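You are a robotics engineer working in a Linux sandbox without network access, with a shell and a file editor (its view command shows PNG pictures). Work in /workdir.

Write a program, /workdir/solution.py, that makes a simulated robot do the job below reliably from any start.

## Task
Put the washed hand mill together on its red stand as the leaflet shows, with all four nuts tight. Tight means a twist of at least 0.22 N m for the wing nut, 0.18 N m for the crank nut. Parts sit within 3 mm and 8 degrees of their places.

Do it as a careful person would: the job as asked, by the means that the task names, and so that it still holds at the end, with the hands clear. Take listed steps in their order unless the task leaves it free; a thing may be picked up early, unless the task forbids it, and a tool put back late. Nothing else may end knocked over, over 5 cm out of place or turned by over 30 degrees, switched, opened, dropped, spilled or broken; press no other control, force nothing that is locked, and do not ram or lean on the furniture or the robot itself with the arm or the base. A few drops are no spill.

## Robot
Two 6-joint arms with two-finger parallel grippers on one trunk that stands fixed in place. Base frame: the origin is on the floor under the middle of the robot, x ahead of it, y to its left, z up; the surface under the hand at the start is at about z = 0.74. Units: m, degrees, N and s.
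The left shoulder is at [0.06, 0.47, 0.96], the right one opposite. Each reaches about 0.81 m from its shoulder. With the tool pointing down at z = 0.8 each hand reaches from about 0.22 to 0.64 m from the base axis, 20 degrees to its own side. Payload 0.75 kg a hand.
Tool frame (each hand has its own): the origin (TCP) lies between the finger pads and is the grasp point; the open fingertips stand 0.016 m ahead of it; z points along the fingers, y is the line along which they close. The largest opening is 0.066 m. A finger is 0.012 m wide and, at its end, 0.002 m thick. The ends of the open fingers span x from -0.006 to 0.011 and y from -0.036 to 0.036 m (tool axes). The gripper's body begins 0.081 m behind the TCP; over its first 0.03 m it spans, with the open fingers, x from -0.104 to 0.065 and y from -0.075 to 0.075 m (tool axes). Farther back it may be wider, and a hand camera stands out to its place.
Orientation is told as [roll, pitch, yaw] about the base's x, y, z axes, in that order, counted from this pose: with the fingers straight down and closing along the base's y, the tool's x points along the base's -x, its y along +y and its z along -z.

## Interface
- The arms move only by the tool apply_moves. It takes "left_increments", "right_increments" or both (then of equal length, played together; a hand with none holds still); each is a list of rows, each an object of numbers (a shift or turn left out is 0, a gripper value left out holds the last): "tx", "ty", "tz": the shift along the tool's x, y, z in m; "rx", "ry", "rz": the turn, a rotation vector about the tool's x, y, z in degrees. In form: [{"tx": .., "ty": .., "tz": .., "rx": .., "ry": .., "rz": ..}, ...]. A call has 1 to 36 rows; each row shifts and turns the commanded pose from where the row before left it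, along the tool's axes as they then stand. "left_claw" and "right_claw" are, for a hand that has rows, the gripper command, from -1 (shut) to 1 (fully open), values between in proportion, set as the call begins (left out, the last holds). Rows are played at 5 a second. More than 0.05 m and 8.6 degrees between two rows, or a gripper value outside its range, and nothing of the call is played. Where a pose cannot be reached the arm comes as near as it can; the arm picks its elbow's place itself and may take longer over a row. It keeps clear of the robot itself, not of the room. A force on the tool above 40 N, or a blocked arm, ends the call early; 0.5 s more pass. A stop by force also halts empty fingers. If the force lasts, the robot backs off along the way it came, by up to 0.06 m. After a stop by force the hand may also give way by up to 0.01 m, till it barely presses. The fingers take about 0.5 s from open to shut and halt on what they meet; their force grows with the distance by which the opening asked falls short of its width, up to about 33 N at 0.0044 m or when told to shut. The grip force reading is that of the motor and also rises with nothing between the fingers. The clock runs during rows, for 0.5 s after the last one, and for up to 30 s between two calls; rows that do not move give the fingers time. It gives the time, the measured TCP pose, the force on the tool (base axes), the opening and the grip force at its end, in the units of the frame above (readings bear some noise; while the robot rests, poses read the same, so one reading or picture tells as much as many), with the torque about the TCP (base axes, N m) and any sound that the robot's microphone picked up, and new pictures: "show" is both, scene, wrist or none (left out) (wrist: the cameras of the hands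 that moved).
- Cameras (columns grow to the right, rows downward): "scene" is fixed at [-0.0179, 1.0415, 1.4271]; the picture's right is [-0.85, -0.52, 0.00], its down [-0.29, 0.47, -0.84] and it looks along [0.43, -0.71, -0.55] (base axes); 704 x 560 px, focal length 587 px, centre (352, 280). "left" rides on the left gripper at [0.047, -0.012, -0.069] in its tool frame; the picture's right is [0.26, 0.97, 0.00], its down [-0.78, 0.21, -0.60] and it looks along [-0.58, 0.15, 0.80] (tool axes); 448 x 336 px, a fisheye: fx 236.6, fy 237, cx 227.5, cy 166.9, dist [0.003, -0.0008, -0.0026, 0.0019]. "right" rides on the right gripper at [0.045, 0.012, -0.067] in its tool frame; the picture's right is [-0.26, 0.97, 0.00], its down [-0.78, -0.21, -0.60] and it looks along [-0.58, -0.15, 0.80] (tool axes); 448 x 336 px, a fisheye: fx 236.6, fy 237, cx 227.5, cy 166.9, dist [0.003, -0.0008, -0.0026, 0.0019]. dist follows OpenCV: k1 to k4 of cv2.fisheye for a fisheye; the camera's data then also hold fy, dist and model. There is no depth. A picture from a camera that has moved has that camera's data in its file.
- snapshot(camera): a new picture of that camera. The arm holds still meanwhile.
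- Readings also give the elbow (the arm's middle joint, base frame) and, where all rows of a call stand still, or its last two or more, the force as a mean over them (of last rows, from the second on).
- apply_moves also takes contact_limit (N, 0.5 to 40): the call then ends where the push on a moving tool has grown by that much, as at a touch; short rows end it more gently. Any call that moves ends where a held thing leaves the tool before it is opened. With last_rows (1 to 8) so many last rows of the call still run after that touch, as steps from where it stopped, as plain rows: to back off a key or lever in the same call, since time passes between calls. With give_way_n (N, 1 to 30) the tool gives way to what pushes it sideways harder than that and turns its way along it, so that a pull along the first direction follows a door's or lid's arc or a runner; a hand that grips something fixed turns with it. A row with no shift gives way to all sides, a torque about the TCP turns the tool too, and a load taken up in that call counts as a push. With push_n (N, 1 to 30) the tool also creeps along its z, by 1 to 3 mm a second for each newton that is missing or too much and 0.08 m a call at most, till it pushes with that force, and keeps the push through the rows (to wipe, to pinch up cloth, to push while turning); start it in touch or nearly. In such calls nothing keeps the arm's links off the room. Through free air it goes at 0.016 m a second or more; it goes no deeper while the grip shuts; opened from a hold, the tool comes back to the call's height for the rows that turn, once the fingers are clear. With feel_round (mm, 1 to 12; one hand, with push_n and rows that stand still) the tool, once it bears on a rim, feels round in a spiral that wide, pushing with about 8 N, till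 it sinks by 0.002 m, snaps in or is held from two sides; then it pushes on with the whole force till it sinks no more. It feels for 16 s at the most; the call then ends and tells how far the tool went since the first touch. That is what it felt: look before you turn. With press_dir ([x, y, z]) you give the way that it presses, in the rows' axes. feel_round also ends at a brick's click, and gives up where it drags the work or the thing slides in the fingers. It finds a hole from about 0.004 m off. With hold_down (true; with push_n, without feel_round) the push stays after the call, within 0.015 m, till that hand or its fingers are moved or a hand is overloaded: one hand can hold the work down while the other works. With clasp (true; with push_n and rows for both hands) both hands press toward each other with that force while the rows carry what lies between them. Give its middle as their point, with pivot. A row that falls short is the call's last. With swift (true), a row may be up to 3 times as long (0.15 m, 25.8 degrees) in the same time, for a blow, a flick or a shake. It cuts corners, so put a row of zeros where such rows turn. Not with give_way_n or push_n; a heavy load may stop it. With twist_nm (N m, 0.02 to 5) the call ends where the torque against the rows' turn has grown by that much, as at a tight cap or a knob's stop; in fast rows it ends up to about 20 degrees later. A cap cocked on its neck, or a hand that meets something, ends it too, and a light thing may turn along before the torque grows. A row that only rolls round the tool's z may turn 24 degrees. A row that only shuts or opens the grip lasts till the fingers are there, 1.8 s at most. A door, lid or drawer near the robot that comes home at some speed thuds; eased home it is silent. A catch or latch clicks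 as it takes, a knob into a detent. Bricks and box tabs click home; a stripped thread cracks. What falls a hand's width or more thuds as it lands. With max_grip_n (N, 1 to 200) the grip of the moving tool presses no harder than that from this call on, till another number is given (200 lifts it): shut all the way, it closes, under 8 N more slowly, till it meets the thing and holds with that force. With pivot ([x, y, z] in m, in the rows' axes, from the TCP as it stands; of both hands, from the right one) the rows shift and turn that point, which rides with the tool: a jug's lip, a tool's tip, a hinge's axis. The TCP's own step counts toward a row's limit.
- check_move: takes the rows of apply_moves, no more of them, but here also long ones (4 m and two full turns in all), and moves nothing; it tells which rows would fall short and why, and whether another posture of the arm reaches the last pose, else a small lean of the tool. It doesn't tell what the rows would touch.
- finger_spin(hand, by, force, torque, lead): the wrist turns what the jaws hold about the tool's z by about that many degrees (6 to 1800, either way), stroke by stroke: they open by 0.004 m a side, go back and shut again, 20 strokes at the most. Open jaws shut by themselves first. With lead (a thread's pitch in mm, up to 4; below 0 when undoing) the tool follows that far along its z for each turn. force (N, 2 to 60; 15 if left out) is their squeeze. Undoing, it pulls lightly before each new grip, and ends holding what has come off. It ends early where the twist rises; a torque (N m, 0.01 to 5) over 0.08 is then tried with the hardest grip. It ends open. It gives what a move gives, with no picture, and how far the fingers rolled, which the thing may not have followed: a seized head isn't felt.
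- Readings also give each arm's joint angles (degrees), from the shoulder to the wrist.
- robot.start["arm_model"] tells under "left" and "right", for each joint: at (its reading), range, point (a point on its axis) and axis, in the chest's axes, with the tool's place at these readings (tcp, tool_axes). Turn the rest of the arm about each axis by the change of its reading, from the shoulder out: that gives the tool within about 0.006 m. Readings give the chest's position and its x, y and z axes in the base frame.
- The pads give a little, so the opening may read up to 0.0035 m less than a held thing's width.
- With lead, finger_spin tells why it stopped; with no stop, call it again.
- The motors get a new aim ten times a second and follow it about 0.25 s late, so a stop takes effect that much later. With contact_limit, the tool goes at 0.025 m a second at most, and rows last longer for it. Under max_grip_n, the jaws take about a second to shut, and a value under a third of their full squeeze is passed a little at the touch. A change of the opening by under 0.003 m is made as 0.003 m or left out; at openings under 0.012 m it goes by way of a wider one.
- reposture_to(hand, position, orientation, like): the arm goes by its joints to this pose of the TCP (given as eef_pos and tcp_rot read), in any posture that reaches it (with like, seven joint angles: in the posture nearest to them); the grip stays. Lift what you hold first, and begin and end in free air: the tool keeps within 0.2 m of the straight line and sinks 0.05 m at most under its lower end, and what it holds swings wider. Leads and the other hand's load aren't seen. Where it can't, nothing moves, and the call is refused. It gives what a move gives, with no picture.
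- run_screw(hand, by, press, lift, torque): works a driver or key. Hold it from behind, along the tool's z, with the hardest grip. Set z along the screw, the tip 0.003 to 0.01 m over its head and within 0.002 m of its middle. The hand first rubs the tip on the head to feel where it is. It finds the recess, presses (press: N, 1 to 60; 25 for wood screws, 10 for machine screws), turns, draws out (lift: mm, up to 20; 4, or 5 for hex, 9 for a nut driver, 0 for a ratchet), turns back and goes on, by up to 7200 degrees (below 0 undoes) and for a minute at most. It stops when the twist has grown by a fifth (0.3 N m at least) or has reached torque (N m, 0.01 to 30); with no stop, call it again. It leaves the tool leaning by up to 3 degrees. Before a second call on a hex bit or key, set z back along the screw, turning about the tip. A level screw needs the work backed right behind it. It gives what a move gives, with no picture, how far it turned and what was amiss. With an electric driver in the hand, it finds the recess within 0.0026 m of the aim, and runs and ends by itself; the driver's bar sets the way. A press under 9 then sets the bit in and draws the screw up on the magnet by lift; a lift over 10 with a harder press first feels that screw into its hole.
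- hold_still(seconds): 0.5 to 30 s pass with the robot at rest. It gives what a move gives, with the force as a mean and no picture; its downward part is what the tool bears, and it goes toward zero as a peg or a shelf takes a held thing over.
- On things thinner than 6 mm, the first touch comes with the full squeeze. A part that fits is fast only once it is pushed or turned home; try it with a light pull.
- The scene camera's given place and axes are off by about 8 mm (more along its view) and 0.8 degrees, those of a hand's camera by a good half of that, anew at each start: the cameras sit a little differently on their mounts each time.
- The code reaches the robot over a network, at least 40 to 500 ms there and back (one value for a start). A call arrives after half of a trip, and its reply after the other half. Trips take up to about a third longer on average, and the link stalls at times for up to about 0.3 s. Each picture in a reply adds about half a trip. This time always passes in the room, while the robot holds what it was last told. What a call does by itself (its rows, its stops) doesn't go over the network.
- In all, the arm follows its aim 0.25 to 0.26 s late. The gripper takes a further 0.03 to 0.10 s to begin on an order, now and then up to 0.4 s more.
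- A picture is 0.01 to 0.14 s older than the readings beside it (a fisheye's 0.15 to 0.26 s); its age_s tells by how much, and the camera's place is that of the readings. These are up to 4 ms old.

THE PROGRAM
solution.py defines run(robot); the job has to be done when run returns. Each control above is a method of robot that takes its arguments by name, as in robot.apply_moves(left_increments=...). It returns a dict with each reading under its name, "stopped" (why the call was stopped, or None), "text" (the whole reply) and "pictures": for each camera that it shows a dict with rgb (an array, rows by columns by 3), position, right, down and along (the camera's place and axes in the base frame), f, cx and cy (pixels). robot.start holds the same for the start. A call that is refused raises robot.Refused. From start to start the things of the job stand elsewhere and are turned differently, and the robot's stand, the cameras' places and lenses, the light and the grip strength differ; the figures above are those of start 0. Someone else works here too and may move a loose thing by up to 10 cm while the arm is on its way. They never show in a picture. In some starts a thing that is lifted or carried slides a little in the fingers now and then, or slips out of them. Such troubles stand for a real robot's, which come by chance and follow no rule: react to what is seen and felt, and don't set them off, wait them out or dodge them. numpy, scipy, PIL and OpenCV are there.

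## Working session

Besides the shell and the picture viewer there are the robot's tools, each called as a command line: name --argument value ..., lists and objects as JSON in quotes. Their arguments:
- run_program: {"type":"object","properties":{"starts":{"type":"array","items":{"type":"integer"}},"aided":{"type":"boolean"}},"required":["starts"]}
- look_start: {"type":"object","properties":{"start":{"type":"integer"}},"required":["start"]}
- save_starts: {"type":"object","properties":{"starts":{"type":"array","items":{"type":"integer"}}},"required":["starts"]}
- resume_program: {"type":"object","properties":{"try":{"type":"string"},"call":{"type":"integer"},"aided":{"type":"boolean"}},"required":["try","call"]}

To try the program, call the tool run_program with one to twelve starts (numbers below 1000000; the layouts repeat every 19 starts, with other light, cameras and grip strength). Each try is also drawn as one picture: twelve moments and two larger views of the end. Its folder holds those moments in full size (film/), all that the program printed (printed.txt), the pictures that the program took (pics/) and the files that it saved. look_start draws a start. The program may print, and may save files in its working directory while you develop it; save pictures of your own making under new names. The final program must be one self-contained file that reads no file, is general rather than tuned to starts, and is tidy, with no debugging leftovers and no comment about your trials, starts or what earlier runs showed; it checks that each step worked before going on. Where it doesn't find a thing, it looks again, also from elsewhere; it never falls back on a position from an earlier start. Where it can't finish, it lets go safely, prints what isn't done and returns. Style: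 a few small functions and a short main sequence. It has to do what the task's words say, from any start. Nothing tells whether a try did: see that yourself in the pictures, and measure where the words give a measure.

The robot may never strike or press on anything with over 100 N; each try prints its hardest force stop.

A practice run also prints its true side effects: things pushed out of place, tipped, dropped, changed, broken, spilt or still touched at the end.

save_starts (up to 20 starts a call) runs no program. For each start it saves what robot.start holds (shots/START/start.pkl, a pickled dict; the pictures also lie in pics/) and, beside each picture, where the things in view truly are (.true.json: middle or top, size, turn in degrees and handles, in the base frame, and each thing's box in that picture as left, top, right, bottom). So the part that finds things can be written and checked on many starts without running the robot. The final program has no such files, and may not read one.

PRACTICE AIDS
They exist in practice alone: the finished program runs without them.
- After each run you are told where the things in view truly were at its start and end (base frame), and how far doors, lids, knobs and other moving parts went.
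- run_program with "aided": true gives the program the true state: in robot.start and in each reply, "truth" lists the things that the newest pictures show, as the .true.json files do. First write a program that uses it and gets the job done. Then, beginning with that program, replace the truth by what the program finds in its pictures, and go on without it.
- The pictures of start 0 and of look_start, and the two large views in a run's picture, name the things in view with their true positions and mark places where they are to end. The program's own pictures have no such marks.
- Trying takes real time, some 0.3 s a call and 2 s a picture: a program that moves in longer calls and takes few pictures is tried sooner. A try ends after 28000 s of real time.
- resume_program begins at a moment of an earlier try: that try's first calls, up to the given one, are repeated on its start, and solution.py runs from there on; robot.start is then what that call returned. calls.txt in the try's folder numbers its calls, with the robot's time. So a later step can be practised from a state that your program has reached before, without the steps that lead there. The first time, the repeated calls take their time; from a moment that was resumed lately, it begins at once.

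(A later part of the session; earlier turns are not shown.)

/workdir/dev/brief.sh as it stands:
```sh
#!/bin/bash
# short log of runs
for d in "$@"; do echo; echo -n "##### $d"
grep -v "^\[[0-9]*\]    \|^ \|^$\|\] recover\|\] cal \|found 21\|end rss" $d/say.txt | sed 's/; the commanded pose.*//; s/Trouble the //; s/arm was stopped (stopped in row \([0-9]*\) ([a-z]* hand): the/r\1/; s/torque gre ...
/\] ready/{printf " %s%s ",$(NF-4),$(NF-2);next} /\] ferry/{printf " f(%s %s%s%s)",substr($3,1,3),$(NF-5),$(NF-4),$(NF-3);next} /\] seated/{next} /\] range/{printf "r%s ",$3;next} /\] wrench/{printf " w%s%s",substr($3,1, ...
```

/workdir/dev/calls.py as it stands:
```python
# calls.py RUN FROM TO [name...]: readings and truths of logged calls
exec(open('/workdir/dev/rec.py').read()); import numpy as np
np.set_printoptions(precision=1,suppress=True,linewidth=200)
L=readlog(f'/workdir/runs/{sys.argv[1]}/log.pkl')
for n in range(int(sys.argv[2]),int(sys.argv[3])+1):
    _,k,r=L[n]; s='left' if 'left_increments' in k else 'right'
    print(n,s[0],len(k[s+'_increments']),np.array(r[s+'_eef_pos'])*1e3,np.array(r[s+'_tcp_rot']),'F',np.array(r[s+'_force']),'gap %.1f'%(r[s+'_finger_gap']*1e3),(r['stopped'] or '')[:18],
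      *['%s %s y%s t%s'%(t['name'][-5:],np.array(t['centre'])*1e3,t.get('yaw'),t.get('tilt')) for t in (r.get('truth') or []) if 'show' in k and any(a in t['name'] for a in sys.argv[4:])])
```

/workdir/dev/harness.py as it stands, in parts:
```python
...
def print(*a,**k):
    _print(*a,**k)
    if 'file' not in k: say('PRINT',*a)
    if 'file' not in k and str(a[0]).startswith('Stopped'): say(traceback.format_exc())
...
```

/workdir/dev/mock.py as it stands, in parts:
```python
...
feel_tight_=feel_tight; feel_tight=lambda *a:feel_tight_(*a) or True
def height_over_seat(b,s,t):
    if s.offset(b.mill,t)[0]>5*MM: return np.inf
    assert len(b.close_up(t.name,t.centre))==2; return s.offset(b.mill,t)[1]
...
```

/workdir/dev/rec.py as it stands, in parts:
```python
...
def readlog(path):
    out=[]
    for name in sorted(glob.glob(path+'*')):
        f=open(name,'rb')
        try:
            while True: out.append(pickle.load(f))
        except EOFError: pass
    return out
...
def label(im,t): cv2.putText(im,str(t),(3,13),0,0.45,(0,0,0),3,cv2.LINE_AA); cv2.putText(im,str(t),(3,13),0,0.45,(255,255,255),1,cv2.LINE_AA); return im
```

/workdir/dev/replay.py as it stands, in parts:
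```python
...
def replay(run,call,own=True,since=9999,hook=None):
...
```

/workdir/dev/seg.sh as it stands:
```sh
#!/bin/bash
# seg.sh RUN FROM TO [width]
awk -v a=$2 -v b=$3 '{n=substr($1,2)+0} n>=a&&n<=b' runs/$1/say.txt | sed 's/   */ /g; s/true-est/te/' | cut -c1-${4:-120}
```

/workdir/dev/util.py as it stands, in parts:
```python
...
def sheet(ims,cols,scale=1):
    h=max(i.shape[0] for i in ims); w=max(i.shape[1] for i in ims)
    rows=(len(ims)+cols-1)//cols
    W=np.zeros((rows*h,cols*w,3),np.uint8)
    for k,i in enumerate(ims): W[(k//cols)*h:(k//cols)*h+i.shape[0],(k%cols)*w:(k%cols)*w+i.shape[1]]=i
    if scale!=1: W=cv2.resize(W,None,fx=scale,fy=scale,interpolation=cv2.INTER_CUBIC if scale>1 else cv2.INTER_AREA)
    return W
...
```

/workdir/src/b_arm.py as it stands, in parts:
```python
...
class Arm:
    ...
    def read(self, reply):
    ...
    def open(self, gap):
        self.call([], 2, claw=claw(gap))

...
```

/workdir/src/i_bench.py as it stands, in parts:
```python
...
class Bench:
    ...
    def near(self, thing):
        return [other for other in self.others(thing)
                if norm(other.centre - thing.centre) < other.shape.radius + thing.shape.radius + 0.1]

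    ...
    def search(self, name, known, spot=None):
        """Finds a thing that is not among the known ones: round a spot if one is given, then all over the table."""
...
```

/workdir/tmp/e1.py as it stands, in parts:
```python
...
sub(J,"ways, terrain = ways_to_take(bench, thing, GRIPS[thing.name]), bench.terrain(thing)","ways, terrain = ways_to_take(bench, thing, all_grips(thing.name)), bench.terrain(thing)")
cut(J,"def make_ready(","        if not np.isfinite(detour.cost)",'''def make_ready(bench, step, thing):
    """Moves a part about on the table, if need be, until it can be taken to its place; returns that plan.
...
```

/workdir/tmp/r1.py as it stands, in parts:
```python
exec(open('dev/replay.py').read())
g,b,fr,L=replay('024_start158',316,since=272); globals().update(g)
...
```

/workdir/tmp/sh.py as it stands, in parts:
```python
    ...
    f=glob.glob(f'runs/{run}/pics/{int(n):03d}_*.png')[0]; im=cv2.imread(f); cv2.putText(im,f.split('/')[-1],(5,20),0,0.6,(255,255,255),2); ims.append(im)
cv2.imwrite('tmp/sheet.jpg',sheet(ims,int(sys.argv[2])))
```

```bash
cd /workdir && for d in runs/02[0-49]*; do [ -f $d/say.txt ] && awk -v d=${d: -3} '/\] ready (sweeper|round|guard|eared)/{r=$3" "$(NF-4)" "$(NF-2)" s"$NF} /glide put_on/&&r{s=$0; sub(/.*put_on /,"",s); sub(/ [0-9.]*deg/,"",s); print d,r,s; r=""} /\] == /{r=""}' $d/say.txt; done > tmp/o1.txt; grep sweeper tmp/o1.txt | awk '{print $1,$3,$4,$5,$10,$11,$12,$14,$15,$16}' | sort -k3,3 -k4,4 | paste - - ; echo; grep -v sweeper tmp/o1.txt | tr -d '[]' | awk '$NF>9||$NF<-12'
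```

```text
170 L2.6 t16/16 s20 [0.7 0.7 4.9] [-5.9 3.1 16.3]	101 L2.6 t24/24 s16 [2.1 0.2 5.6] [-5.8 3.3 11.1]
102 L2.6 t24/24 s16 [1.4 -0.4 1.1] [0.1 0.2 0.7]	103 L3.8 t24/24 s16 [1.8 -0.8 6.5] [-6.9 7.6 17.3]
105 L2.5 t24/24 s16 [0.8 -0.7 5.0] [-7.3 3.5 13.5]	126 L2.6 t24/24 s16 [1.4 0.3 4.4] [-4.6 2.7 11.9]
127 L2.7 t24/24 s16 [1.5 -1.9 6.9] [-3.2 2.8 10.1]	132 L2.6 t24/24 s16 [2.6 -0.5 5.4] [-2.9 2.1 10.0]
147 L3.7 t24/24 s16 [0.6 -0.1 2.9] [0.2 -0.2 4.5]	151 L2.5 t24/24 s16 [2.4 -0.2 4.8] [-4.7 1.4 9.6]
158 L2.5 t24/24 s16 [1.1 0.4 4.7] [-3.6 2.2 6.8]	173 L2.6 t24/24 s16 [1.4 0.5 4.4] [-5.7 3.2 10.1]
174 L2.5 t24/24 s16 [0.5 -0.4 -0.1] [-0.6 0.0 0.1]	175 L2.5 t24/24 s16 [0.9 -0.5 0.3] [-0.4 -0.3 0.3]
181 L2.5 t24/24 s16 [0.8 -0.1 4.4] [-6.4 3.0 9.2]	186 L2.5 t24/24 s16 [0.6 0.1 0.9] [0.2 -0.1 -0.2]
189 L2.5 t24/24 s16 [0.7 -0.9 4.0] [-1.5 2.4 9.4]	t98 L2.6 t24/24 s16 [1.9 -1.3 4.5] [-11.1 4.1 18.9]
117 L2.6 t24/24 s20 [0.9 0.2 1.9] [2.4 -0.3 0.4]	125 L2.5 t24/24 s20 [0.6 -0.7 1.0] [0.0 0.4 0.7]
128 L3.9 t24/24 s20 [1.0 0.0 1.2] [-0.4 0.3 0.6]	131 L2.6 t24/24 s20 [1.2 -0.0 1.6] [-1.0 2.5 2.4]
137 L2.5 t24/24 s20 [1.3 0.0 2.3] [-1.7 0.4 4.2]	148 L2.4 t24/24 s20 [1.7 -0.1 1.4] [-0.8 0.1 1.7]
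155 L2.6 t24/24 s20 [0.8 -0.2 0.9] [0.0 0.1 -0.2]	160 L4.4 t24/24 s20 [1.4 0.5 1.3] [-0.9 0.5 1.5]
162 L2.6 t24/24 s20 [0.9 -0.7 1.5] [-4.9 2.0 5.9]	163 L2.5 t24/24 s20 [1.4 -0.2 2.0] [-0.3 0.3 0.1]
164 L2.4 t24/24 s20 [0.5 0.3 1.0] [0.3 0.9 2.2]	169 L2.4 t24/24 s20 [0.4 -0.2 0.5] [0.1 0.1 -0.1]
178 L2.4 t24/24 s20 [-0.0 0.1 2.3] [0.0 -0.9 5.5]	179 L4.3 t24/24 s20 [0.9 0.2 0.8] [-0.2 -0.3 0.3]
184 L2.5 t24/24 s20 [1.1 0.3 2.4] [-0.3 -0.6 2.9]	188 L2.4 t24/24 s20 [0.3 -0.8 1.0] [0.5 0.5 2.7]
t95 L2.4 t24/24 s20 [1.2 0.0 0.8] [0.9 -0.9 0.8]	140 L2.6 t24/24 s24 [0.4 0.2 -0.1] [0.4 0.1 -0.1]
138 L2.8 t32/32 s12 [0.8 0.3 0.8] [0.4 -0.5 0.3]	176 L2.7 t32/32 s12 [-1.0 -0.8 0.9] [0.3 -1.5 0.4]
104 R3.8 t40/40 s4 [1.1 -0.4 0.4] [0.6 1.1 0.2]	161 R3.8 t40/40 s4 [-1.1 0.4 1.2] [-1.8 -1.5 1.5]
153 L6.8 t46/46 s0 [-0.8 0.3 1.4] [-0.5 0.1 3.1]	t96 L6.6 t46/46 s4 [1.1 0.1 0.6] [-0.4 0.0 0.4]
152 L5.0 t48/48 s0 [-1.0 -0.1 1.8] [-1.0 0.9 3.3]	154 L5.2 t48/48 s0 [-1.5 -0.7 1.4] [-2.7 1.9 3.3]
```

```bash
cd /workdir && for s in 176 188 181; do grep -B3 "!! glide\|!! call.*blocked" runs/029_start$s/say.txt | sed 's/   */ /g; s/true-est/te/' | cut -c1-110; done; bash dev/seg.sh 029_start189 880 915 | grep -v "glide\|peck"; bash dev/seg.sh 029_start189 896 912 | grep "glide"
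```

```text
[89] fit measure shaft 2 sup 0.60 [0.0 -0.0 0.0 0.0 0.0 -0.0]
[89] ready shaft (543,-23,79 l0) L2.7 g1 t32/32 slide 0
[92] fit take shaft 1 sup 0.37 [2.2 -0.8 0.1 0.0 0.0 1.1]
[92] !! glide Trouble the left arm cannot reach that far
--
[96] fit measure shaft 2 sup 0.62 [0.0 -0.0 0.0 -0.0 0.0 -0.0]
[96] ready shaft (543,-23,79 l0) L2.7 g1 t32/32 slide 0
[99] fit take shaft 1 sup 0.40 [1.6 -0.4 0.0 0.0 0.0 0.8]
[99] !! glide Trouble the left arm cannot reach that far
[637] peck
[638] load wing nut sup 0.41/0.61 SLID [1.1 -0.2 -0.2 -0.1 2.0 4.7] gap 16.8 te [4.5 -4.0 -1.4] tilt 0 z 129
[638] fit see_mill wing nut 1 sup 0.60 [0.0 -0.3 -0.0 -0.0 0.0 0.0]
[638] !! glide Trouble the left arm cannot reach that far
[502] fit see_mill buffer 1 sup 0.64 [-0.5 -0.5 -0.1 0.0 -0.0 0.0]
[503] glide lower [-1.6 -0.2 -3.0] miss [-0.4 0.6 -1.1] 0.3deg F [0.9 -0.3 1.3]
[504] glide lower [0.4 -0.6 -5.9] miss [0.0 -0.1 1.1] 0.3deg F [-2.5 1.1 2.9]
[506] !! call Trouble the left arm was stopped (stopped in row 30 (left hand): the arm was blocked (hand on so
[882] load crank nut sup 0.58/0.64 [-0.2 -0.0 0.0 0.0 0.1 -0.0] gap 30.6 
[882] fit see_mill crank 1 sup 0.60 [-0.6 -1.1 0.3 -0.0 -0.0 -0.0]
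[882] fit look_down shaft 1 sup 0.34 [-0.0 -0.1 0.0 0.0 0.0 -0.3]
[887] load crank nut sup 0.56/0.61 [0.1 0.0 -0.0 -0.0 -0.0 0.0] gap 30.6 
[887] fit see_mill crank 1 sup 0.57 [0.1 0.1 0.1 -0.0 -0.0 -0.0]
[887] fit look_down shaft 1 sup 0.48 [0.3 0.3 0.0 -0.0 0.0 0.3]
[892] load crank nut sup 0.59/0.63 [-0.1 -0.0 0.0 0.0 -0.0 -0.0] gap 30.6 
[892] fit see_mill crank 1 sup 0.57 [0.1 0.0 0.0 -0.0 -0.0 -0.0]
[892] fit look_down shaft 1 sup 0.38 [-0.4 0.1 -0.0 -0.0 -0.0 0.3]
[896] load crank nut sup 0.60/0.64 [0.0 -0.0 -0.0 -0.0 0.0 -0.0] gap 30.6 
[896] fit see_mill crank 1 sup 0.57 [-0.2 -0.1 -0.0 -0.0 -0.0 -0.0]
[896] fit look_down shaft 1 sup 0.37 [0.2 0.2 0.0 -0.0 0.0 0.5]
[901] load crank nut sup 0.57/0.62 [0.1 -0.0 0.0 -0.0 -0.1 -0.0] gap 30.6 
[901] fit see_mill crank 1 sup 0.56 [-0.0 0.1 0.1 -0.0 -0.0 -0.1]
[901] fit look_down shaft 1 sup 0.40 [0.4 0.3 0.0 -0.0 0.0 0.5]
[906] load crank nut sup 0.58/0.63 [-0.0 0.0 0.0 0.0 0.1 0.0] gap 30.3 
[906] fit see_mill crank 1 sup 0.57 [-0.1 -0.1 0.0 -0.0 -0.0 -0.0]
[906] fit look_down shaft 1 sup 0.43 [0.1 0.2 0.0 -0.0 -0.0 0.6]
[910] load crank nut sup 0.60/0.65 [-0.1 -0.0 0.0 -0.0 0.0 -0.0] gap 30.3 
[910] fit see_mill crank 1 sup 0.58 [0.2 -0.0 0.0 -0.0 -0.0 0.0]
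[910] fit look_down shaft 1 sup 0.43 [0.4 0.4 0.0 -0.0 0.0 0.6]
[915] load crank nut sup 0.57/0.62 [0.1 0.0 -0.0 -0.0 -0.0 0.0] gap 30.3 
[915] fit see_mill crank 1 sup 0.57 [-0.2 0.1 0.0 -0.0 -0.0 -0.0]
[915] fit look_down shaft 1 sup 0.45 [-0.2 0.2 0.0 -0.0 -0.0 0.6]
[897] glide lower [-0.6 0.1 -2.9] miss [0.6 -0.5 0.9] 0.2deg F [0.1 -0.4 0.8]
[898] glide lower [-0.6 0.5 -7.9] miss [0.6 -1.0 2.6] 0.3deg F [1.1 -0.5 10.0]
[899] glide lower [-1.0 0.6 -5.1] miss [1.6 -1.1 5.2] 0.6deg F [-0.7 1.1 13.4]
[900] glide lower [-1.6 1.1 6.8] miss [-0.8 -0.0 -0.6] 0.2deg F [-0.1 -0.6 -2.1]
[902] glide lower [0.1 -0.1 -1.8] miss [0.1 0.0 -0.3] 0.1deg F [2.2 -0.4 0.2]
[903] glide lower [-0.1 -0.0 -6.7] miss [0.2 -0.3 2.5] 0.1deg F [-0.1 0.3 5.0]
[904] glide lower [0.4 0.4 -5.0] miss [0.2 -0.8 5.1] 0.3deg F [-1.2 -0.6 7.8]
[905] glide lower [-0.2 0.7 6.9] miss [0.5 0.1 0.7] 0.2deg F [0.6 0.4 -1.6]
[907] glide lower [0.2 -0.4 -3.2] miss [0.2 0.6 1.0] 0.0deg F [0.8 0.0 1.0]
[908] glide lower [-0.2 -0.5 -8.0] miss [2.0 -0.5 6.3] 0.7deg F [-0.4 -0.2 14.0]
[909] glide lower [-2.8 0.9 3.2] miss [0.4 0.2 0.3] 0.1deg F [-0.2 0.0 -1.7]
[911] glide lower [-0.3 0.3 -2.8] miss [0.3 -0.2 0.9] 0.0deg F [1.0 -0.2 1.1]
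[912] glide lower [-0.3 0.2 -7.9] miss [0.5 -1.3 2.7] 0.2deg F [-0.7 -0.8 9.2]
```

```bash
cd /workdir && cat > tmp/s3.py <<'EOF'
import re,glob,sys
for name in sys.argv[2:]:
  print(name)
  for f in sorted(glob.glob(f'runs/{sys.argv[1]}*/say.txt')):
    s=open(f).read(); out=[]
    for seg in re.split(r'\] ready ',s)[1:]:
        if not seg.startswith(name+' ('): continue
        D=[]
        for p in re.split(r'== install|HEIGHT|seated',seg)[0].split('] peck')[1:]:
            g=[(float(a),float(b)) for a,b in re.findall(r'glide lower \[\S+ \S+ (\S+)\] miss \[\S+ \S+ (\S+)\]',p)]
            if len(g)>1: D.append('%.1f'%(4.5-g[1][1])+('>%.1f'%(7-g[2][1]) if len(g)>2 and -8<g[2][0]<-2 and abs(g[2][0]+g[1][1]+2.5)<0.3 else ''))
        out.append(' '.join(D[:13]))
    if out: print(' ',f[-11:-8],' | '.join(out),end=';' if name!='crank nut' else '\n')
EOF
python3 tmp/s3.py "02[0-49]" "crank nut" "wing nut"
```

```text
crank nut
  125 -1.3 -1.1 2.9
  127 2.5
  131 3.0
  133 
  137 3.6
  138 2.6
  139 
  140  | 2.4
  142 
  147 2.7
  148 2.7
  169 2.1>2.2 2.2>2.3
  173 2.2>2.2
  174 -1.7 -1.7 -5.3 -1.9 -1.5 -5.2 -1.5 -4.9 -1.3 -1.0 -1.0 -0.8 -4.4
  176 0.7 0.5 0.4 0.6 2.0>2.1 -0.9 2.3 | -1.8 -1.8 2.0>2.0 1.7>1.9 2.2>2.0 -1.4 1.9>2.0 -1.1 -1.8 1.7>1.7 1.9>2.2 -1.6 2.1>1.9 | -0.9 -0.7 -0.6 -0.5 -0.6 -0.4 2.8
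  179 2.2
  181 1.3>1.3 1.2 1.1 1.2 1.5>1.4 3.2
  184 2.2>2.1 2.2>2.1 2.0>2.0 2.0>1.7 1.8>2.0 -1.7 1.7>1.8 -1.8 2.0>1.4 1.7>1.8 1.7>1.5 -2.0 1.4>1.7
  188 2.7
  189 1.7>2.0 1.8>2.0 -0.9 1.9>1.8 2.0>1.9 -1.8 1.8>1.8 1.8>2.0 1.8>2.2 1.8>1.8 1.6>1.7 1.8>1.7 1.8>1.5
wing nut
  101 -1.6 -0.6 -0.6 2.7;  102 3.5;  103 3.6;  104 -0.8 3.1;  105 1.5>1.4 1.4>1.5 1.0 1.0 0.6 0.8 0.9 0.9 1.1 1.0 1.2 0.8 0.9 | 2.0>2.2 2.2>2.2 | 2.9;  t95 1.7>3.4;  t96 2.5;  t98 0.1 3.8 | 4.2;  125 4.3 | 2.4 | 3.9;  127 0.6 1.9>3.9 |  | 4.4 | 4.8;  128 3.4;  131 3.4 | 3.2 | 3.7;  133 ;  137 3.5 | 3.4 | 3.5;  138 3.8 | 1.4>4.6 | 3.9;  140 2.9 | 3.5 | 3.1;  147 3.1 | 0.5 0.2 3.4 | 4.0;  148 2.8 | 4.0 | 0.6 0.5 0.8 0.1 3.8;  151 0.2 3.7 | 3.8 | 3.5;  152 1.7>2.4 | 4.6;  153 3.4;  154  | 2.8;  160 3.0;  161 3.9 | 2.6 | 3.9;  162 3.1 | 1.4>2.3;  163  | 3.1;  164 2.7 | 3.6 | 2.9;  169 3.4 | 1.7>2.3 | 4.1;  170 3.4;  173 0.3 3.5 | 4.4 | 3.2;  174 2.7 | 3.3 | 2.3;  175 0.3 4.3 | 3.5 | ;  176 -0.7 -0.9 3.2 | 3.6 | 3.4;  179 -0.3 0.1 -1.0 2.4 | 3.3 | 3.7;  181 3.4 | 3.6 | 1.1 4.5;  184 3.3 | 3.7 | 3.5;  186 3.3 | 6.4;  188 1.6>1.7 0.2 3.3 |  | 4.4;  189 3.8 | 4.1 | 3.8;
```

```bash
cd /workdir && bash dev/seg.sh 029_start174 828 860 105 | grep -v "peck\|settle"; grep "HEIGHT\|seated" runs/029_start174/say.txt | tail -3; ls runs/029_start174/*.jpg | tail -6 | tr '\n' ' '
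```

```text
[828] glide put_on [-0.0 -0.5 -6.7] miss [0.7 0.4 1.4] 0.5deg F [1.8 0.3 4.4]
[830] glide withdraw [0.0 0.0 33.0] miss [0.5 -0.6 1.5] 0.3deg F [1.3 0.1 -1.3]
[832] fit see_mill hopper 2 sup 0.65 [-0.2 -0.2 -0.2 0.0 0.0 -0.0]
[832] seated 1.4 crank [1.5 1.4] sup 0.67 te [1.6 1.6 4.8] tilt 6 z 198
[832] == install crank nut 
[834] fit measure crank nut 2 sup 0.73 [-0.1 0.2 0.2 0.0 -0.0 -3.1]
[834] ready crank nut (375,68,12 l0) L0.0 g0 t0/0 slide 0
[836] fit take crank nut 1 sup 0.70 [-0.1 0.4 0.0 0.0 -0.0 0.0]
[838] glide take [0.3 0.5 -15.8] miss [-0.9 0.4 0.2] 0.3deg F [-0.7 0.8 0.7]
[840] shut 30.4 of 31.4 True
[841] load crank nut sup 0.60/0.60 [-1.0 0.4 0.0 0.0 0.0 1.1] gap 30.4 
[842] glide withdraw [0.0 0.0 30.0] miss [0.4 -0.6 1.0] 0.3deg F [0.3 -0.7 -1.8]
[843] load crank nut sup 0.60/0.61 [-0.1 0.0 0.0 0.0 0.0 0.0] gap 30.4 
[843] range 335
[846] glide lower [-0.0 -0.7 -7.1] miss [0.6 0.3 0.4] 0.1deg F [0.6 0.2 1.6]
[847] load crank nut sup 0.52/0.63 [0.7 0.0 0.1 -0.0 -0.0 -0.0] gap 30.4 
[847] fit see_mill crank 1 sup 0.67 [-0.5 -0.3 -0.1 0.0 -0.0 0.0]
[847] fit look_down shaft 1 sup 0.42 [0.4 -0.0 0.0 -0.0 0.0 -0.5]
[848] glide lower [-1.7 -0.5 -3.0] miss [1.1 0.1 2.0] 0.3deg F [3.8 -1.0 2.2]
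[849] glide lower [-1.1 -0.0 -9.0] miss [2.7 -0.1 6.2] 0.9deg F [1.5 0.8 14.0]
[850] glide lower [-2.7 0.1 3.3] miss [-1.1 1.0 -2.4] 0.2deg F [-1.0 0.8 -1.5]
[851] load crank nut sup 0.54/0.65 [0.1 -0.1 0.1 -0.0 0.0 -0.0] gap 30.4 
[851] fit see_mill crank 1 sup 0.62 [0.0 0.1 -0.0 0.0 -0.0 -0.0]
[851] fit look_down shaft 1 sup 0.36 [0.6 -0.2 0.0 0.0 0.0 -0.6]
[852] glide lower [0.1 -1.1 -1.0] miss [-0.5 1.0 0.4] 0.2deg F [1.3 0.5 0.1]
[853] glide lower [0.5 -1.0 -7.4] miss [2.2 -0.0 6.2] 0.6deg F [0.1 0.9 8.8]
[854] glide lower [-2.3 0.0 3.3] miss [-0.6 -0.5 0.3] 0.3deg F [0.8 0.9 -2.5]
[855] load crank nut sup 0.50/0.59 [-0.1 0.0 0.0 0.0 -0.0 0.0] gap 30.4 
[855] fit see_mill crank 1 sup 0.63 [-0.0 -0.0 -0.1 0.0 -0.0 0.0]
[855] fit look_down shaft 1 sup 0.42 [0.9 -0.3 0.0 0.0 0.0 -0.6]
[856] glide lower [0.7 -0.3 -2.9] miss [-0.3 -0.7 2.7] 0.4deg F [-1.4 1.1 3.5]
[857] glide lower [0.3 0.7 -9.7] miss [3.5 -1.3 9.8] 1.4deg F [-1.2 -0.2 17.2]
[858] glide lower [-3.6 1.6 -0.3] miss [0.1 -0.6 -0.3] 0.3deg F [-0.7 0.1 0.7]
[859] load crank nut sup 0.54/0.59 [-0.1 0.0 -0.0 0.0 -0.0 -0.0] gap 30.4 
[859] fit see_mill crank 1 sup 0.63 [-0.0 -0.1 0.0 0.0 -0.0 0.0]
[859] fit look_down shaft 1 sup 0.37 [0.7 -0.3 -0.0 0.0 0.0 -0.7]
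[860] glide lower [0.2 1.1 -2.2] miss [0.2 0.5 -0.3] 0.2deg F [-0.5 -0.5 3.3]
[832] seated 1.4 crank [1.5 1.4] sup 0.67 true-est [1.6 1.6 4.8] tilt 6 z 198
[945] HEIGHT 8.7 crank nut [1.7 8.7] sup 0.67 
[1037] seated 1.6 crank nut [1.1 1.6] sup 0.77 
runs/029_start174/shots_0529.jpg runs/029_start174/shots_0627.jpg runs/029_start174/shots_0729.jpg runs/029_start174/shots_0815.jpg runs/029_start174/shots_0867.jpg runs/029_start174/shots_0915.jpg 
```

```bash
cd /workdir && cat > tmp/r7.py <<'EOF'
exec(open('dev/replay.py').read())
import cv2
ims=[]
def hook(g,r,b):
    ld=g['look_down']; sl=g['Bench'].see_load; V=[]
    g['Bench'].see_load=lambda *a:(V.append(sl(*a)),V[-1])[1]
    def L(b,arm,step,*a):
        ld(b,arm,step,*a); v=V[-1]
        if r.n in CALLS:
            t=arm.load; c=t.centre-[0,0,0.012]; sh=g['named'](b.mill,'shaft'); cr=g['named'](b.mill,'crank')
            ims.append(g['label'](g['draw'](v,[t,sh,cr],440,b.near(t),c=c,rad=0.028,dot=12),str(r.n)))
            ims.append(g['draw'](v,[],440,(),c=c,rad=0.028))
    g['look_down']=L
for a in sys.argv[1:]:
    run,*CALLS=a.split(':'); CALLS=list(map(int,CALLS)); g,*_=replay(run,max(CALLS)+1,hook=hook)
cv2.imwrite('tmp/sheet.jpg',g['sheet'](ims[::2]+ims[1::2],len(ims)//2)[...,::-1])
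EOF
export OMP_NUM_THREADS=1; python3 tmp/r7.py 029_start174:847:851 029_start189:887 029_start184:$(grep -A40 "install crank nut" runs/029_start184/say.txt | grep -m1 "look_down" | tr -d '[' | cut -d']' -f1) 2>&1 | tail -3
```

```text
(no output)
```

View /workdir/tmp/sheet.jpg

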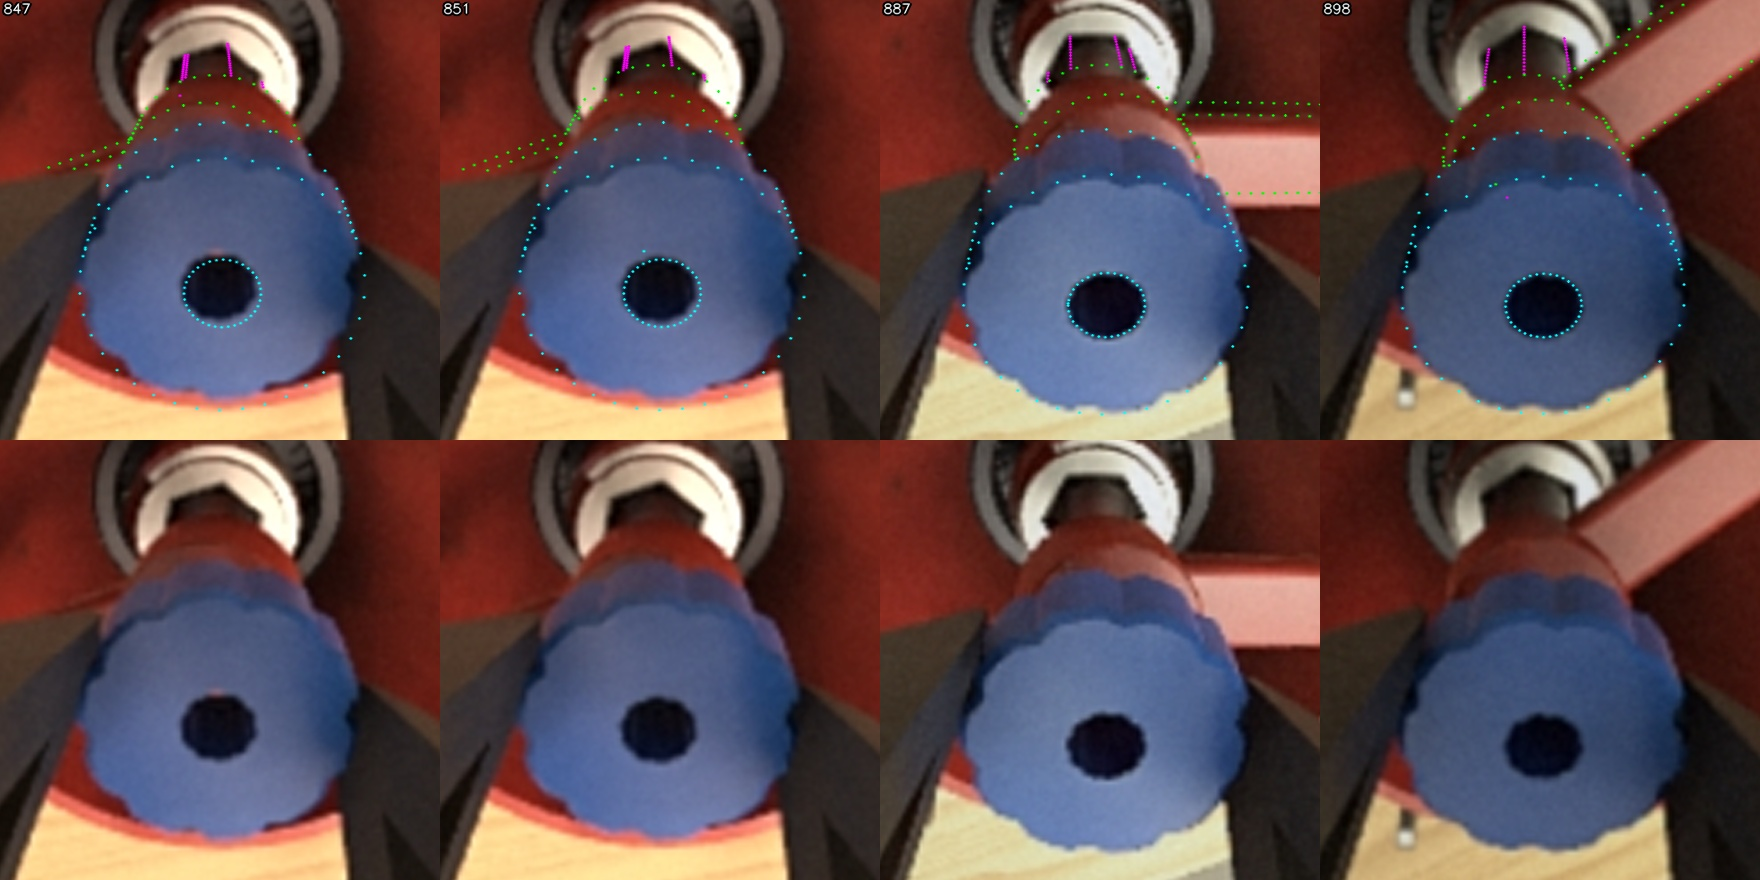

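```bash
cd /workdir && sed -i "s/'gap %.1f'%(r\[s+'_finger_gap'\]\*1e3),/'gap %.1f'%(r[s+'_finger_gap']*1e3),np.delete(r[s+'_joint angles'],2).round() if 'J' in sys.argv else '',/" dev/calls.py; python3 dev/calls.py 029_start181 503 508 J | cut -c1-150; bash dev/seg.sh 029_start181 507 514 | grep -v PRINT; bash dev/brief.sh runs/029_start186 | cut -c1-420 | head -12; grep "seated.*buffer\|HEIGHT.*buffer" runs/029_start186/say.txt
```

```text
503 l 4 [530.5 262.6 873.7] [  1.7   9.2 145.5] F [ 0.9 -0.3  1.3] gap 16.8 [ 22.  31.  81.   4.  59. 166.] 
504 l 5 [530.9 261.9 868.9] [  1.8   9.2 145.5] F [-2.5  1.1  2.9] gap 16.8 [ 22.  32.  81.   4.  58. 166.] 
505 l 36 [533.3 259.7 867.5] [ -2.5   7.7 -10.1] F [-4.6  2.4  3.7] gap 16.8 [22. 44. 60.  4. 84. 12.] 
506 l 36 [527.  255.4 871.3] [   3.2    5.5 -121.1] F [-0.2 -0.7 -2.8] gap 16.6 [ 27.  35.  76.  -6.  66. -92.] stopped in row 30 
507 l 3 [527.  255.4 871.2] [   3.1    5.5 -120.8] F [-0.5 -0.4 -3.2] gap 16.6 [ 27.  35.  75.  -6.  66. -92.] 
508 l 6 [528.6 257.  886.2] [   2.7    5.7 -120. ] F [ 0.5  0.  -1.4] gap 0.0 [ 27.  34.  73.  -6.  70. -92.] stopped in row 6 (
[507] shut 16.6 of 17.5 True
[508] !! call Trouble the left arm was stopped (stopped in row 6 (left hand): the held thing left the tool; the commande
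[510] fit see_mill buffer 2 sup 0.57 [0.3 0.5 0.1 0.0 0.0 0.1]
[510] HEIGHT 5.6 wing nut [0.6 5.6] sup 0.59 te [0.8 0.2 2.0] tilt 0 z 120
[510] wrench left tilt 0
[512] glide approach_nut [0.5 1.0 -21.3] miss [-0.7 0.4 -0.3] 0.2deg F [0.1 -0.5 1.7]
[514] truth wing nut [532.0 260.0 860.0] -120 0
[514] fit see_mill buffer 1 sup 0.56 [-0.9 0.1 -0.0 -0.0 -0.0 -0.0]
[514] turn wing nut sup 0.66 yaw -121

##### runs/029_start186 |[39]bus L0.4t8/8 pp |[65]sha L2.6t32/32 p |[89]swe L2.5t24/24 pp |[114]rou L1.4t24/24 pp |[142]aug L2.7t40/40 pp |[171]gua L2.0t16/16  |[188]spa L0.9t8/8 p |[210]spa L3.8t42/42 p |[233]spa f(spa R0.6g0t8/8) L0.0t0/0 p |[273]ear L1.0t24/24 
    [277] !! take eared plate is not where it was 
    [281] search eared plate [0.6 0.4 0.7] 
    [289] found eared plate (587,534,5 l0)  L1.0t24/24 p |[316]buf L0.8t8/8 p |[341]buf f(buf R1.2g0t0/0) L0.5t8/8 p |[380]buf f(buf R0.9g0t8/8) L0.3t0/0 p |[423]win f(win L4.4g1t34/44) L0.7t8/8 r90 p
    [460] HEIGHT 8.4 wing nut [1.5 8.4] sup 0.61 true-est [-3.4 2.0 -0.8] tilt 0 z 120  wl3 n110.4 n109.2 n108.5 TW t0.39 t-0.01 t0.00 t0.07 t-0.00 t0.01 t0.04 t0.03 t0.05 n107.7 n107.1 n106.4 n105.9 n105.1 n104.6 n103.8 n103.3 TW t0.05 t0.28 t0.02 t0.08 t0.04 t0.01 t0.01 t0.01 t0.07 t0.10 t0.13 n101.9 TW t0.02 t0.05 t0.17 t0.33 t0.43 |[563]win f(win R4.5g1t31/44) L0.8t8/8 r285 p wl0 n102.8 n102.9 n103.3 n104.2 n104.
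    [1700] PRINT Stopped, as too many calls. Not in place: wing nut, wing nut, hopper, crank, crank nut 
    [1700] Traceback (most recent call last): 
    RuntimeError: too many calls 
    [1700] Traceback (most recent call last): 
    RuntimeError: too many calls 
    [1700] PRINT FAILED RuntimeError: too many calls 
[341] seated 0.8 buffer [0.9 0.8] sup 0.66 true-est [-3.1 2.2 -0.7] tilt 1 z 97
[380] seated 2.7 buffer [0.5 2.7] sup 0.66 true-est [-3.4 2.2 -1.0] tilt 1 z 99
[423] seated 0.6 buffer [0.7 0.6] sup 0.57 true-est [-1.8 1.3 -0.7] tilt 1 z 97
```

```bash
cd /workdir && bash dev/seg.sh 029_start186 583 612 110 | grep -v "settle\|see_mill"; python3 dev/calls.py 029_start186 563 604 buffer | grep "uffer" | sed 's/\].*gap/]/' | sed 's/ y[-0-9.]* t/ t/g; s/\. / /g' | cut -c1-170
```

```text
[585] fit measure wing nut 2 sup 0.65 [-0.0 0.0 0.0 0.0 0.0 -0.1]
[585] ready wing nut (381,9,9 l0) L0.8 g0 t8/8 slide 0
[587] fit take wing nut 1 sup 0.62 [-0.6 0.2 0.0 -0.0 -0.0 -0.7]
[589] glide take [1.3 0.6 -23.2] miss [-1.6 -1.1 0.6] 0.3deg F [0.5 -1.0 1.4]
[591] shut 16.9 of 17.5 True
[592] load wing nut sup 0.63/0.64 [-0.3 0.7 -0.2 0.2 -0.0 -0.3] gap 16.9 te [202.5 200.2 101.6] tilt 0 z 113
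[593] glide withdraw [0.0 0.0 30.0] miss [-0.9 -0.1 -0.1] 0.3deg F [0.5 -0.1 -2.2]
[594] load wing nut sup 0.66/0.66 [-0.0 0.0 -0.1 0.0 -0.0 -0.1] gap 16.9 te [203.3 200.2 71.7] tilt 0 z 113
[594] range 285
[596] glide lower [-0.2 -0.1 -6.1] miss [1.1 -0.3 5.0] 0.4deg F [-2.5 2.0 8.6]
[596] peck
[597] load wing nut sup 0.68/0.73 [0.1 -0.0 0.0 -0.0 -0.3 -0.3] gap 16.9 te [118.4 -68.4 -21.1] tilt 0 z 113
[598] glide lower [-1.9 0.3 -7.4] miss [2.2 -0.9 5.0] 0.5deg F [-1.1 0.7 8.4]
[599] glide lower [-2.2 0.9 -12.0] miss [-0.3 -1.2 -1.9] 0.1deg F [0.7 0.7 2.0]
[603] glide withdraw [0.0 0.0 24.0] miss [0.1 -0.3 -0.5] 0.1deg F [-1.1 0.5 -2.4]
[605] seated 2.1 wing nut [0.3 2.1] sup 0.65 te [119.5 -69.6 -1.5] tilt 0 z 113
[605] wrench left tilt 0
[607] glide approach_nut [0.9 -0.5 -19.8] miss [-0.1 -0.2 -0.2] 0.2deg F [0.4 -0.4 2.1]
[609] truth wing nut [582.0 210.0 853.0] -16 0
[609] turn wing nut sup 0.52 yaw 3
[611] nut 102.8 j5 -29 gap 20.6
[612] roll 191 j5 162 gap 20.6 F [-1.0 1.1 0.6] M 0.00
563 l 18 [566.2 259.2 910.9] 65.5   uffer [-1285   649    11.] t90 uffer [460 279 853.] t38 uffer [582 210 837.] t0
565 r 23 [362.3 -98.7 821.2] 65.8   uffer [-1285   649    11.] t90 uffer [460 279 853.] t38 uffer [582 210 837.] t0
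566 r 16 [378.8 -89.8 818.9] 65.8   uffer [-1285   649    11.] t90 uffer [460 279 853.] t38 uffer [582 210 837.] t0
568 r 1 [ 337.8 -101.3  780.1] 57.0   uffer [-1285   649    11.] t90 uffer [460 279 853.] t38 uffer [582 210 837.] t0
574 r 1 [339.5 -99.4 759.7] 37.6   uffer [-1285   649    11.] t90 uffer [460 279 853.] t38 uffer [582 210 837.] t0
576 r 1 [339.5 -99.1 789 ] 37.6   uffer [-1285   649    11.] t90 uffer [460 279 853.] t38 uffer [582 210 837.] t0
578 r 1 [379.5   3.7 783.2] 37.6   uffer [-1285   649    11.] t90 uffer [460 279 853.] t38 uffer [582 210 837.] t0
584 l 31 [385.7  13.6 826.6] 65.5   uffer [-1285   649    11.] t90 uffer [460 279 853.] t38 uffer [582 210 837.] t0
585 l 16 [367.2   5.5 822.5] 65.5   uffer [-1285   649    11.] t90 uffer [460 279 853.] t38 uffer [582 210 837.] t0
587 l 1 [383.7  15.5 788.9] 35.5   uffer [-1285   649    11.] t90 uffer [460 279 853.] t38 uffer [582 210 837.] t0
592 l 1 [380.3  15  757.3] 16.9   uffer [-1285   649    11.] t90 uffer [460 279 853.] t38 uffer [582 210 837.] t0
594 l 1 [379.3  14.7 787.1] 16.9   uffer [-1285   649    11.] t90 uffer [460 279 853.] t38 uffer [582 210 837.] t0
597 l 1 [461.2 281.5 880.9] 16.9   uffer [-1285   649    11.] t90 uffer [460 279 853.] t37 uffer [582 210 837.] t0
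604 l 14 [455.5 282.4 925.6] 65.5   uffer [-1285   649    11.] t90 uffer [459 281 837.] t0 uffer [582 210 837.] t0
```

```bash
cd /workdir && python3 dev/calls.py 029_start186 445 562 buffer eared | grep "uffer" | sed 's/\].*gap/]/' | sed 's/ y[-0-9.]* t/ t/g; s/\. / /g; s/uffer//g' | cut -c1-150 | head -9;  bash dev/seg.sh 029_start186 470 490 110 | grep -v "see_mill\|truth"
```

```text
447 l 1 [573.3 394.6 761.1] 16.9   plate [520 210 836.] t1  [459 139 837.] t1  [459 281 839.] t1  [581 210 837.] t1
449 l 1 [573.3 394.4 790.3] 16.9   plate [520 210 836.] t1  [459 139 837.] t1  [459 281 839.] t1  [581 210 837.] t1
452 l 1 [581  214  877.9] 16.9   plate [520 210 836.] t1  [459 139 837.] t1  [459 281 839.] t1  [581 210 837.] t1
459 l 7 [573  229.7 921.5] 65.7   plate [520 210 836.] t1  [459 139 837.] t1  [459 281 839.] t1  [581 210 837.] t1
460 l 22 [570.1 203.2 925.2] 65.7   plate [520 210 836.] t1  [459 139 837.] t1  [459 281 839.] t1  [581 210 837.] t1
464 l 4 [585.6 213.5 879.1] 47.7   plate [520 210 836.] t1  [459 139 837.] t1  [459 281 839.] t1  [581 210 837.] t1
471 l 13 [582.2 213.3 867.5] 47.7   plate [520 210 836.] t1  [-291  568  111.] t95  [460 279 853.] t38  [582 210 837.] t1
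477 l 13 [584.2 214.1 874.5] 47.7   plate [520 210 836.] t1  [-1285   649    11.] t90  [460 279 853.] t38  [582 210 837.] t1
493 l 13 [582.7 212.5 869.1] 47.7   plate [520 210 836.] t1  [-1285   649    11.] t90  [460 279 853.] t38  [582 210 837.] t1
[471] turn wing nut sup 0.60 yaw 34
[472] glide settle [1.5 -0.3 3.8] miss [-0.1 0.1 -0.7] 0.1deg F [3.0 -1.3 -0.9]
[473] nut 109.2 j5 -61 gap 20.7
[474] roll 223 j5 161 gap 20.8 F [1.3 0.6 -1.8] M -0.01
[475] roll -25 j5 137 gap 20.7 F [0.3 -0.6 -0.1] M 0.01
[477] turn wing nut sup 0.62 yaw -146
[478] glide settle [-1.0 -0.9 -3.9] miss [-0.1 0.2 -1.4] 0.2deg F [-1.7 0.7 0.8]
[479] nut 108.5 j5 -62 gap 20.7
[480] !! call Trouble the left arm was stopped (stopped in row 11 (left hand): the torque grew by the amount a
[481] roll 11 j5 83 gap 20.8 F [2.3 -3.1 7.0] M 0.39
[481] twist 0.39 j5 83 [2.3 -3.1 7.0]
[482] roll 4 j5 90 gap 20.7 F [-4.7 2.7 -0.1] M -0.01
[482] twist -0.01 j5 90 [-4.7 2.7 -0.1]
[483] roll 11 j5 101 gap 21.0 F [0.5 0.8 -0.1] M 0.00
[483] twist 0.00 j5 101 [0.5 0.8 -0.1]
[484] roll 11 j5 112 gap 21.1 F [-0.5 0.2 0.7] M 0.07
[484] twist 0.07 j5 112 [-0.5 0.2 0.7]
[485] roll 11 j5 123 gap 21.1 F [-3.2 1.1 -0.5] M 0.00
[485] twist -0.00 j5 123 [-3.2 1.1 -0.5]
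[486] roll 11 j5 134 gap 21.1 F [-1.3 1.3 -0.9] M 0.01
[486] twist 0.01 j5 134 [-1.3 1.3 -0.9]
[487] roll 11 j5 145 gap 21.0 F [-1.9 1.5 -0.4] M 0.04
[487] twist 0.04 j5 145 [-1.9 1.5 -0.4]
[488] roll 11 j5 157 gap 21.0 F [-4.1 2.9 -0.5] M 0.03
[488] twist 0.03 j5 157 [-4.1 2.9 -0.5]
[489] roll 5 j5 162 gap 21.0 F [-3.3 2.5 -0.4] M 0.05
[489] twist 0.05 j5 162 [-3.3 2.5 -0.4]
[490] roll -1 j5 162 gap 21.0 F [2.0 -0.3 0.6] M 0.03
```

```bash
cd /workdir && python3 dev/calls.py 029_start186 464 472 J wing sweeper shaft| sed 's/\. / /g' | cut -c1-210; grep "seated" runs/029_start186/say.txt | sed -n '2,10p' | sed 's/true-est//' | cut -c1-90; cat > tmp/sh2.py <<'EOF'
exec(open('/workdir/dev/rec.py').read()); import numpy as np,cv2
L=readlog(f'/workdir/runs/{sys.argv[1]}/log.pkl')
cv2.imwrite('tmp/sheet.jpg',sheet([label(np.array(list(L[int(n)][2]['pictures'].values())[0]['rgb']),n) for n in sys.argv[3:]],int(sys.argv[2]))[...,::-1])
EOF
python3 tmp/sh2.py 029_start186 3 460 464 471
```

```text
464 l 4 [585.6 213.5 879.1] [-2.4  1.1 70.5] F [ 3  -1.3 -0.6] gap 47.7 [26 53 39  1 85 96.]  shaft [500 210 855.] y-151.0 t0 eeper [505 200 804.] y27.0 t0 g nut [582 210 860.] y-111.0 t0
465 l 4 [584.4 212.6 876.3] [-2.4  1.1 69.5] F [ 6.5 -2.2  0.2] gap 47.7 [26 53 40  1 84 95.] 
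466 l 3 [583.8 212.2 871.1] [-2.1  0.8 69.2] F [ 0.3 -0.5  0.8] gap 47.7 [26 54 40  1 84 95.] 
467 l 2 [583.8 212.4 870.5] [-2.1  0.8 69.2] F [-1.4  1.4  1.2] gap 20.7 [26 54 40  1 84 95.] 
468 l 17 [583  213.5 868 ] [  1.2   1.5 172.7] F [0.1 0.6 0.4] gap 21.0 [  26   54   41    1   84 -162.] 
469 l 2 [582.6 213.5 868 ] [   1.7    0.8 -163.2] F [-3.3  1.9 -0.1] gap 20.7 [  26   54   41    1   84 -137.] 
470 l 2 [582.4 213.2 865.6] [   1.7    0.8 -163.2] F [ 2.9 -1.7  1.6] gap 47.7 [  26   54   41    1   83 -137.] 
471 l 13 [582.2 213.3 867.5] [-1.6 -0.4 27.8] F [-5.9  3.8 -0.4] gap 47.7 [26 54 40  1 84 54.]  shaft [500 210 855.] y-161.0 t0 eeper [504 199 804.] y19.0 t0 g nut [582 210 860.] y34.0 t0
472 l 4 [583.6 213.2 870.5] [-2.2 -0.3 35 ] F [ 3  -1.3 -0.9] gap 47.7 [26 54 40  1 84 61.] 
[89] seated 0.3 shaft [0.6 0.3] sup 0.62  [-3.6 2.0 -0.8] tilt 0 z 115
[114] seated 1.0 sweeper [0.7 1.0] sup 0.63  [14.0 -7.0 -0.9] tilt 0 z 64
[142] seated 1.2 round plate [0.2 1.2] sup 0.69  [-2.5 1.6 -0.5] tilt 0 z 85
[171] seated -0.2 auger [0.8 -0.2] sup 0.67  [-3.2 2.1 1.0] tilt 0 z 114
[188] seated 2.6 guard [1.3 2.6] sup 0.75  [-2.4 1.9 -0.2] tilt 2 z 66
[210] seated 0.3 spacer [0.6 0.3] sup 0.74  [-2.8 1.8 0.2] tilt 0 z 73
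[233] seated 0.6 spacer [0.4 0.6] sup 0.67  [-4.3 1.2 -0.6] tilt 0 z 73
[273] seated 1.4 spacer [0.4 1.4] sup 0.59  [-2.5 1.7 -1.1] tilt 0 z 73
[316] seated 1.2 eared plate [0.4 1.2] sup 0.64  [-3.1 0.9 0.1] tilt 1 z 96
```

View /workdir/tmp/sheet.jpg

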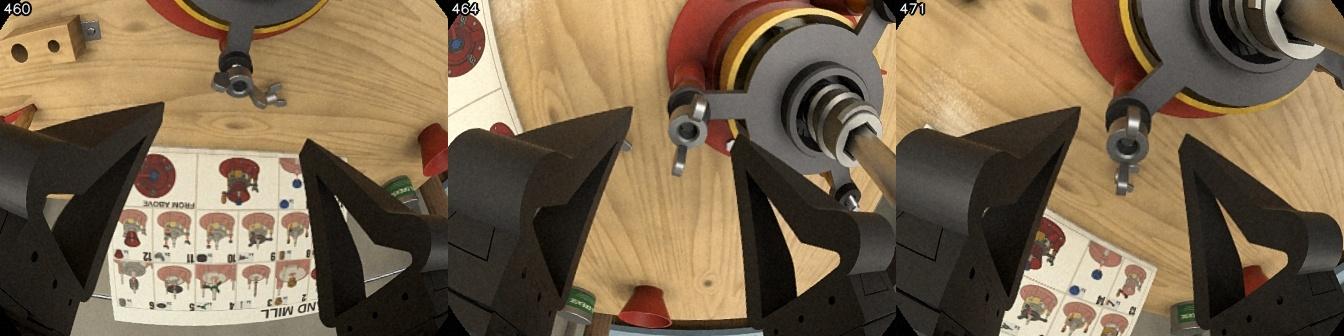

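```bash
cd /workdir && cat > tmp/r8.py <<'EOF'
exec(open('dev/replay.py').read())
def hook(g,r,b):
    def rep(tag,t,arm):
        T=[x for x in arm.reply['truth'] if 'guard' in x['name']]
        if t.name=='guard' and T: print(tag,'%.1f'%(g['wrap'](np.radians(T[0]['yaw']+90)-g['heading'](t.pose))*57.3),'' if tag!='end' else 'true %s t%s'%(T[0]['yaw']+90,T[0]['tilt']),end=' ')
    sl=g['Bench'].see_load; mr=g['make_ready']; h=g['height_over_seat']
    def SL(b,a,*x): v=sl(b,a,*x); rep('load',a.load,a); return v
    def MR(b,s,t):
        p=mr(b,s,t); rep('meas',t,p.arm); print('side %.0f stand %.1f'%(np.arctan2(p.hold[1,3],p.hold[0,3])*57.3,g['heading'](b.mill[0].pose)*57.3),end=' '); return p
    def H(b,s,t):
        x=h(b,s,t)
        if x<1: rep('end',t,b.arms[1]); print('h %.1f'%(x*1e3)); raise Stop
        return x
    g['Bench'].see_load=SL; g['make_ready']=MR; g['height_over_seat']=H
for d in sorted(glob.glob('runs/029*')):
    m=re.search(r'\[(\d+)\] == install guard',open(d+'/say.txt').read())
    if m: print(d[-3:],end=' '); replay(d[5:],int(m[1])+70,since=int(m[1]),hook=hook)
EOF
export OMP_NUM_THREADS=1; timeout 500 python3 tmp/r8.py 2>&1 | tail -14;  grep -h "\] [sH][a-zA-Z]* [-0-9.]* guard" runs/02[0-4]*/say.txt | awk '{printf "%s ",$3}'; bash dev/seg.sh 029_start186 180 188 100
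```

```text
173 meas 0.9  side 141 stand -0.5 load -0.1  load -0.4  end 1.0 true -2.0 t0 h 0.3
174 meas -0.1  side 24 stand 0.1 load 0.0  load -0.1  end 0.3 true 1.0 t0 h 0.8
175 meas 1.1  side 141 stand -0.2 load 1.7  load 1.5  end 0.6 true 0.0 t0 h 0.2
176 meas -0.1  side 141 stand -0.1 load 0.3  load 0.3  end -0.2 true 1.0 t0 h 0.9
178 meas -0.1  side -39 stand -0.3 load 0.5  load 0.3  end -0.5 true 2.0 t0 h 1.0
179 meas -0.4  side 141 stand 0.1 load 0.4  meas -0.5  side 99 stand 0.1 load 0.2  load 0.9  end 0.5 true -3.0 t0 h 0.6
181 meas 0.3  side 141 stand -0.1 load 0.8  load 0.7  end 0.7 true -1.0 t0 h 0.2
184 meas -0.7  side 141 stand 0.7 load 0.1  load -0.7  end -1.1 true 3.0 t0 h 0.9
186 meas 0.2  side 21 stand -0.4 load 0.1  load -0.0  end 5.0 true 5.0 t2 h 2.6
188 meas 0.1  side 21 stand 0.1 load -0.4  load -0.7  end -0.0 true 2.0 t0 h 0.4
189 meas 0.4  side 99 stand -0.2 load -2.1  load -2.2  end 0.6 true -2.0 t0 h 0.2
0.2 0.7 1.1 0.6 0.2 0.6 0.8 1.2 0.9 0.2 0.1 0.6 0.6 0.5 0.5 0.8 0.7 0.7 0.6 0.7 0.7 0.4 0.2 [180] load guard sup 0.82/0.82 [-0.3 0.4 0.2 0.1 0.1 -0.9] gap 3.4 te [-6.5 1.0 -0.3] tilt 0 z 20
[181] glide withdraw [0.0 0.0 30.0] miss [-0.8 0.0 -2.0] 0.2deg F [0.6 -0.3 -2.7]
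[182] load guard sup 0.81/0.81 [0.1 0.0 0.0 -0.1 -0.0 -0.1] gap 3.4 te [-6.5 0.1 -0.4] tilt 0 z 48
[184] glide put_on [-0.6 1.4 -147.2] miss [0.3 -0.8 -0.2] 0.4deg F [1.1 -0.1 0.2]
[186] glide withdraw [0.0 0.0 147.0] miss [-0.0 0.4 -0.4] 0.3deg F [-5.3 2.0 -1.5]
[188] fit see_mill auger 2 sup 0.62 [-0.9 0.4 0.5 -0.0 -0.0 0.0]
[188] seated 2.6 guard [1.3 2.6] sup 0.75 te [-2.4 1.9 -0.2] tilt 2 z 66
[188] == install spacer 0
```

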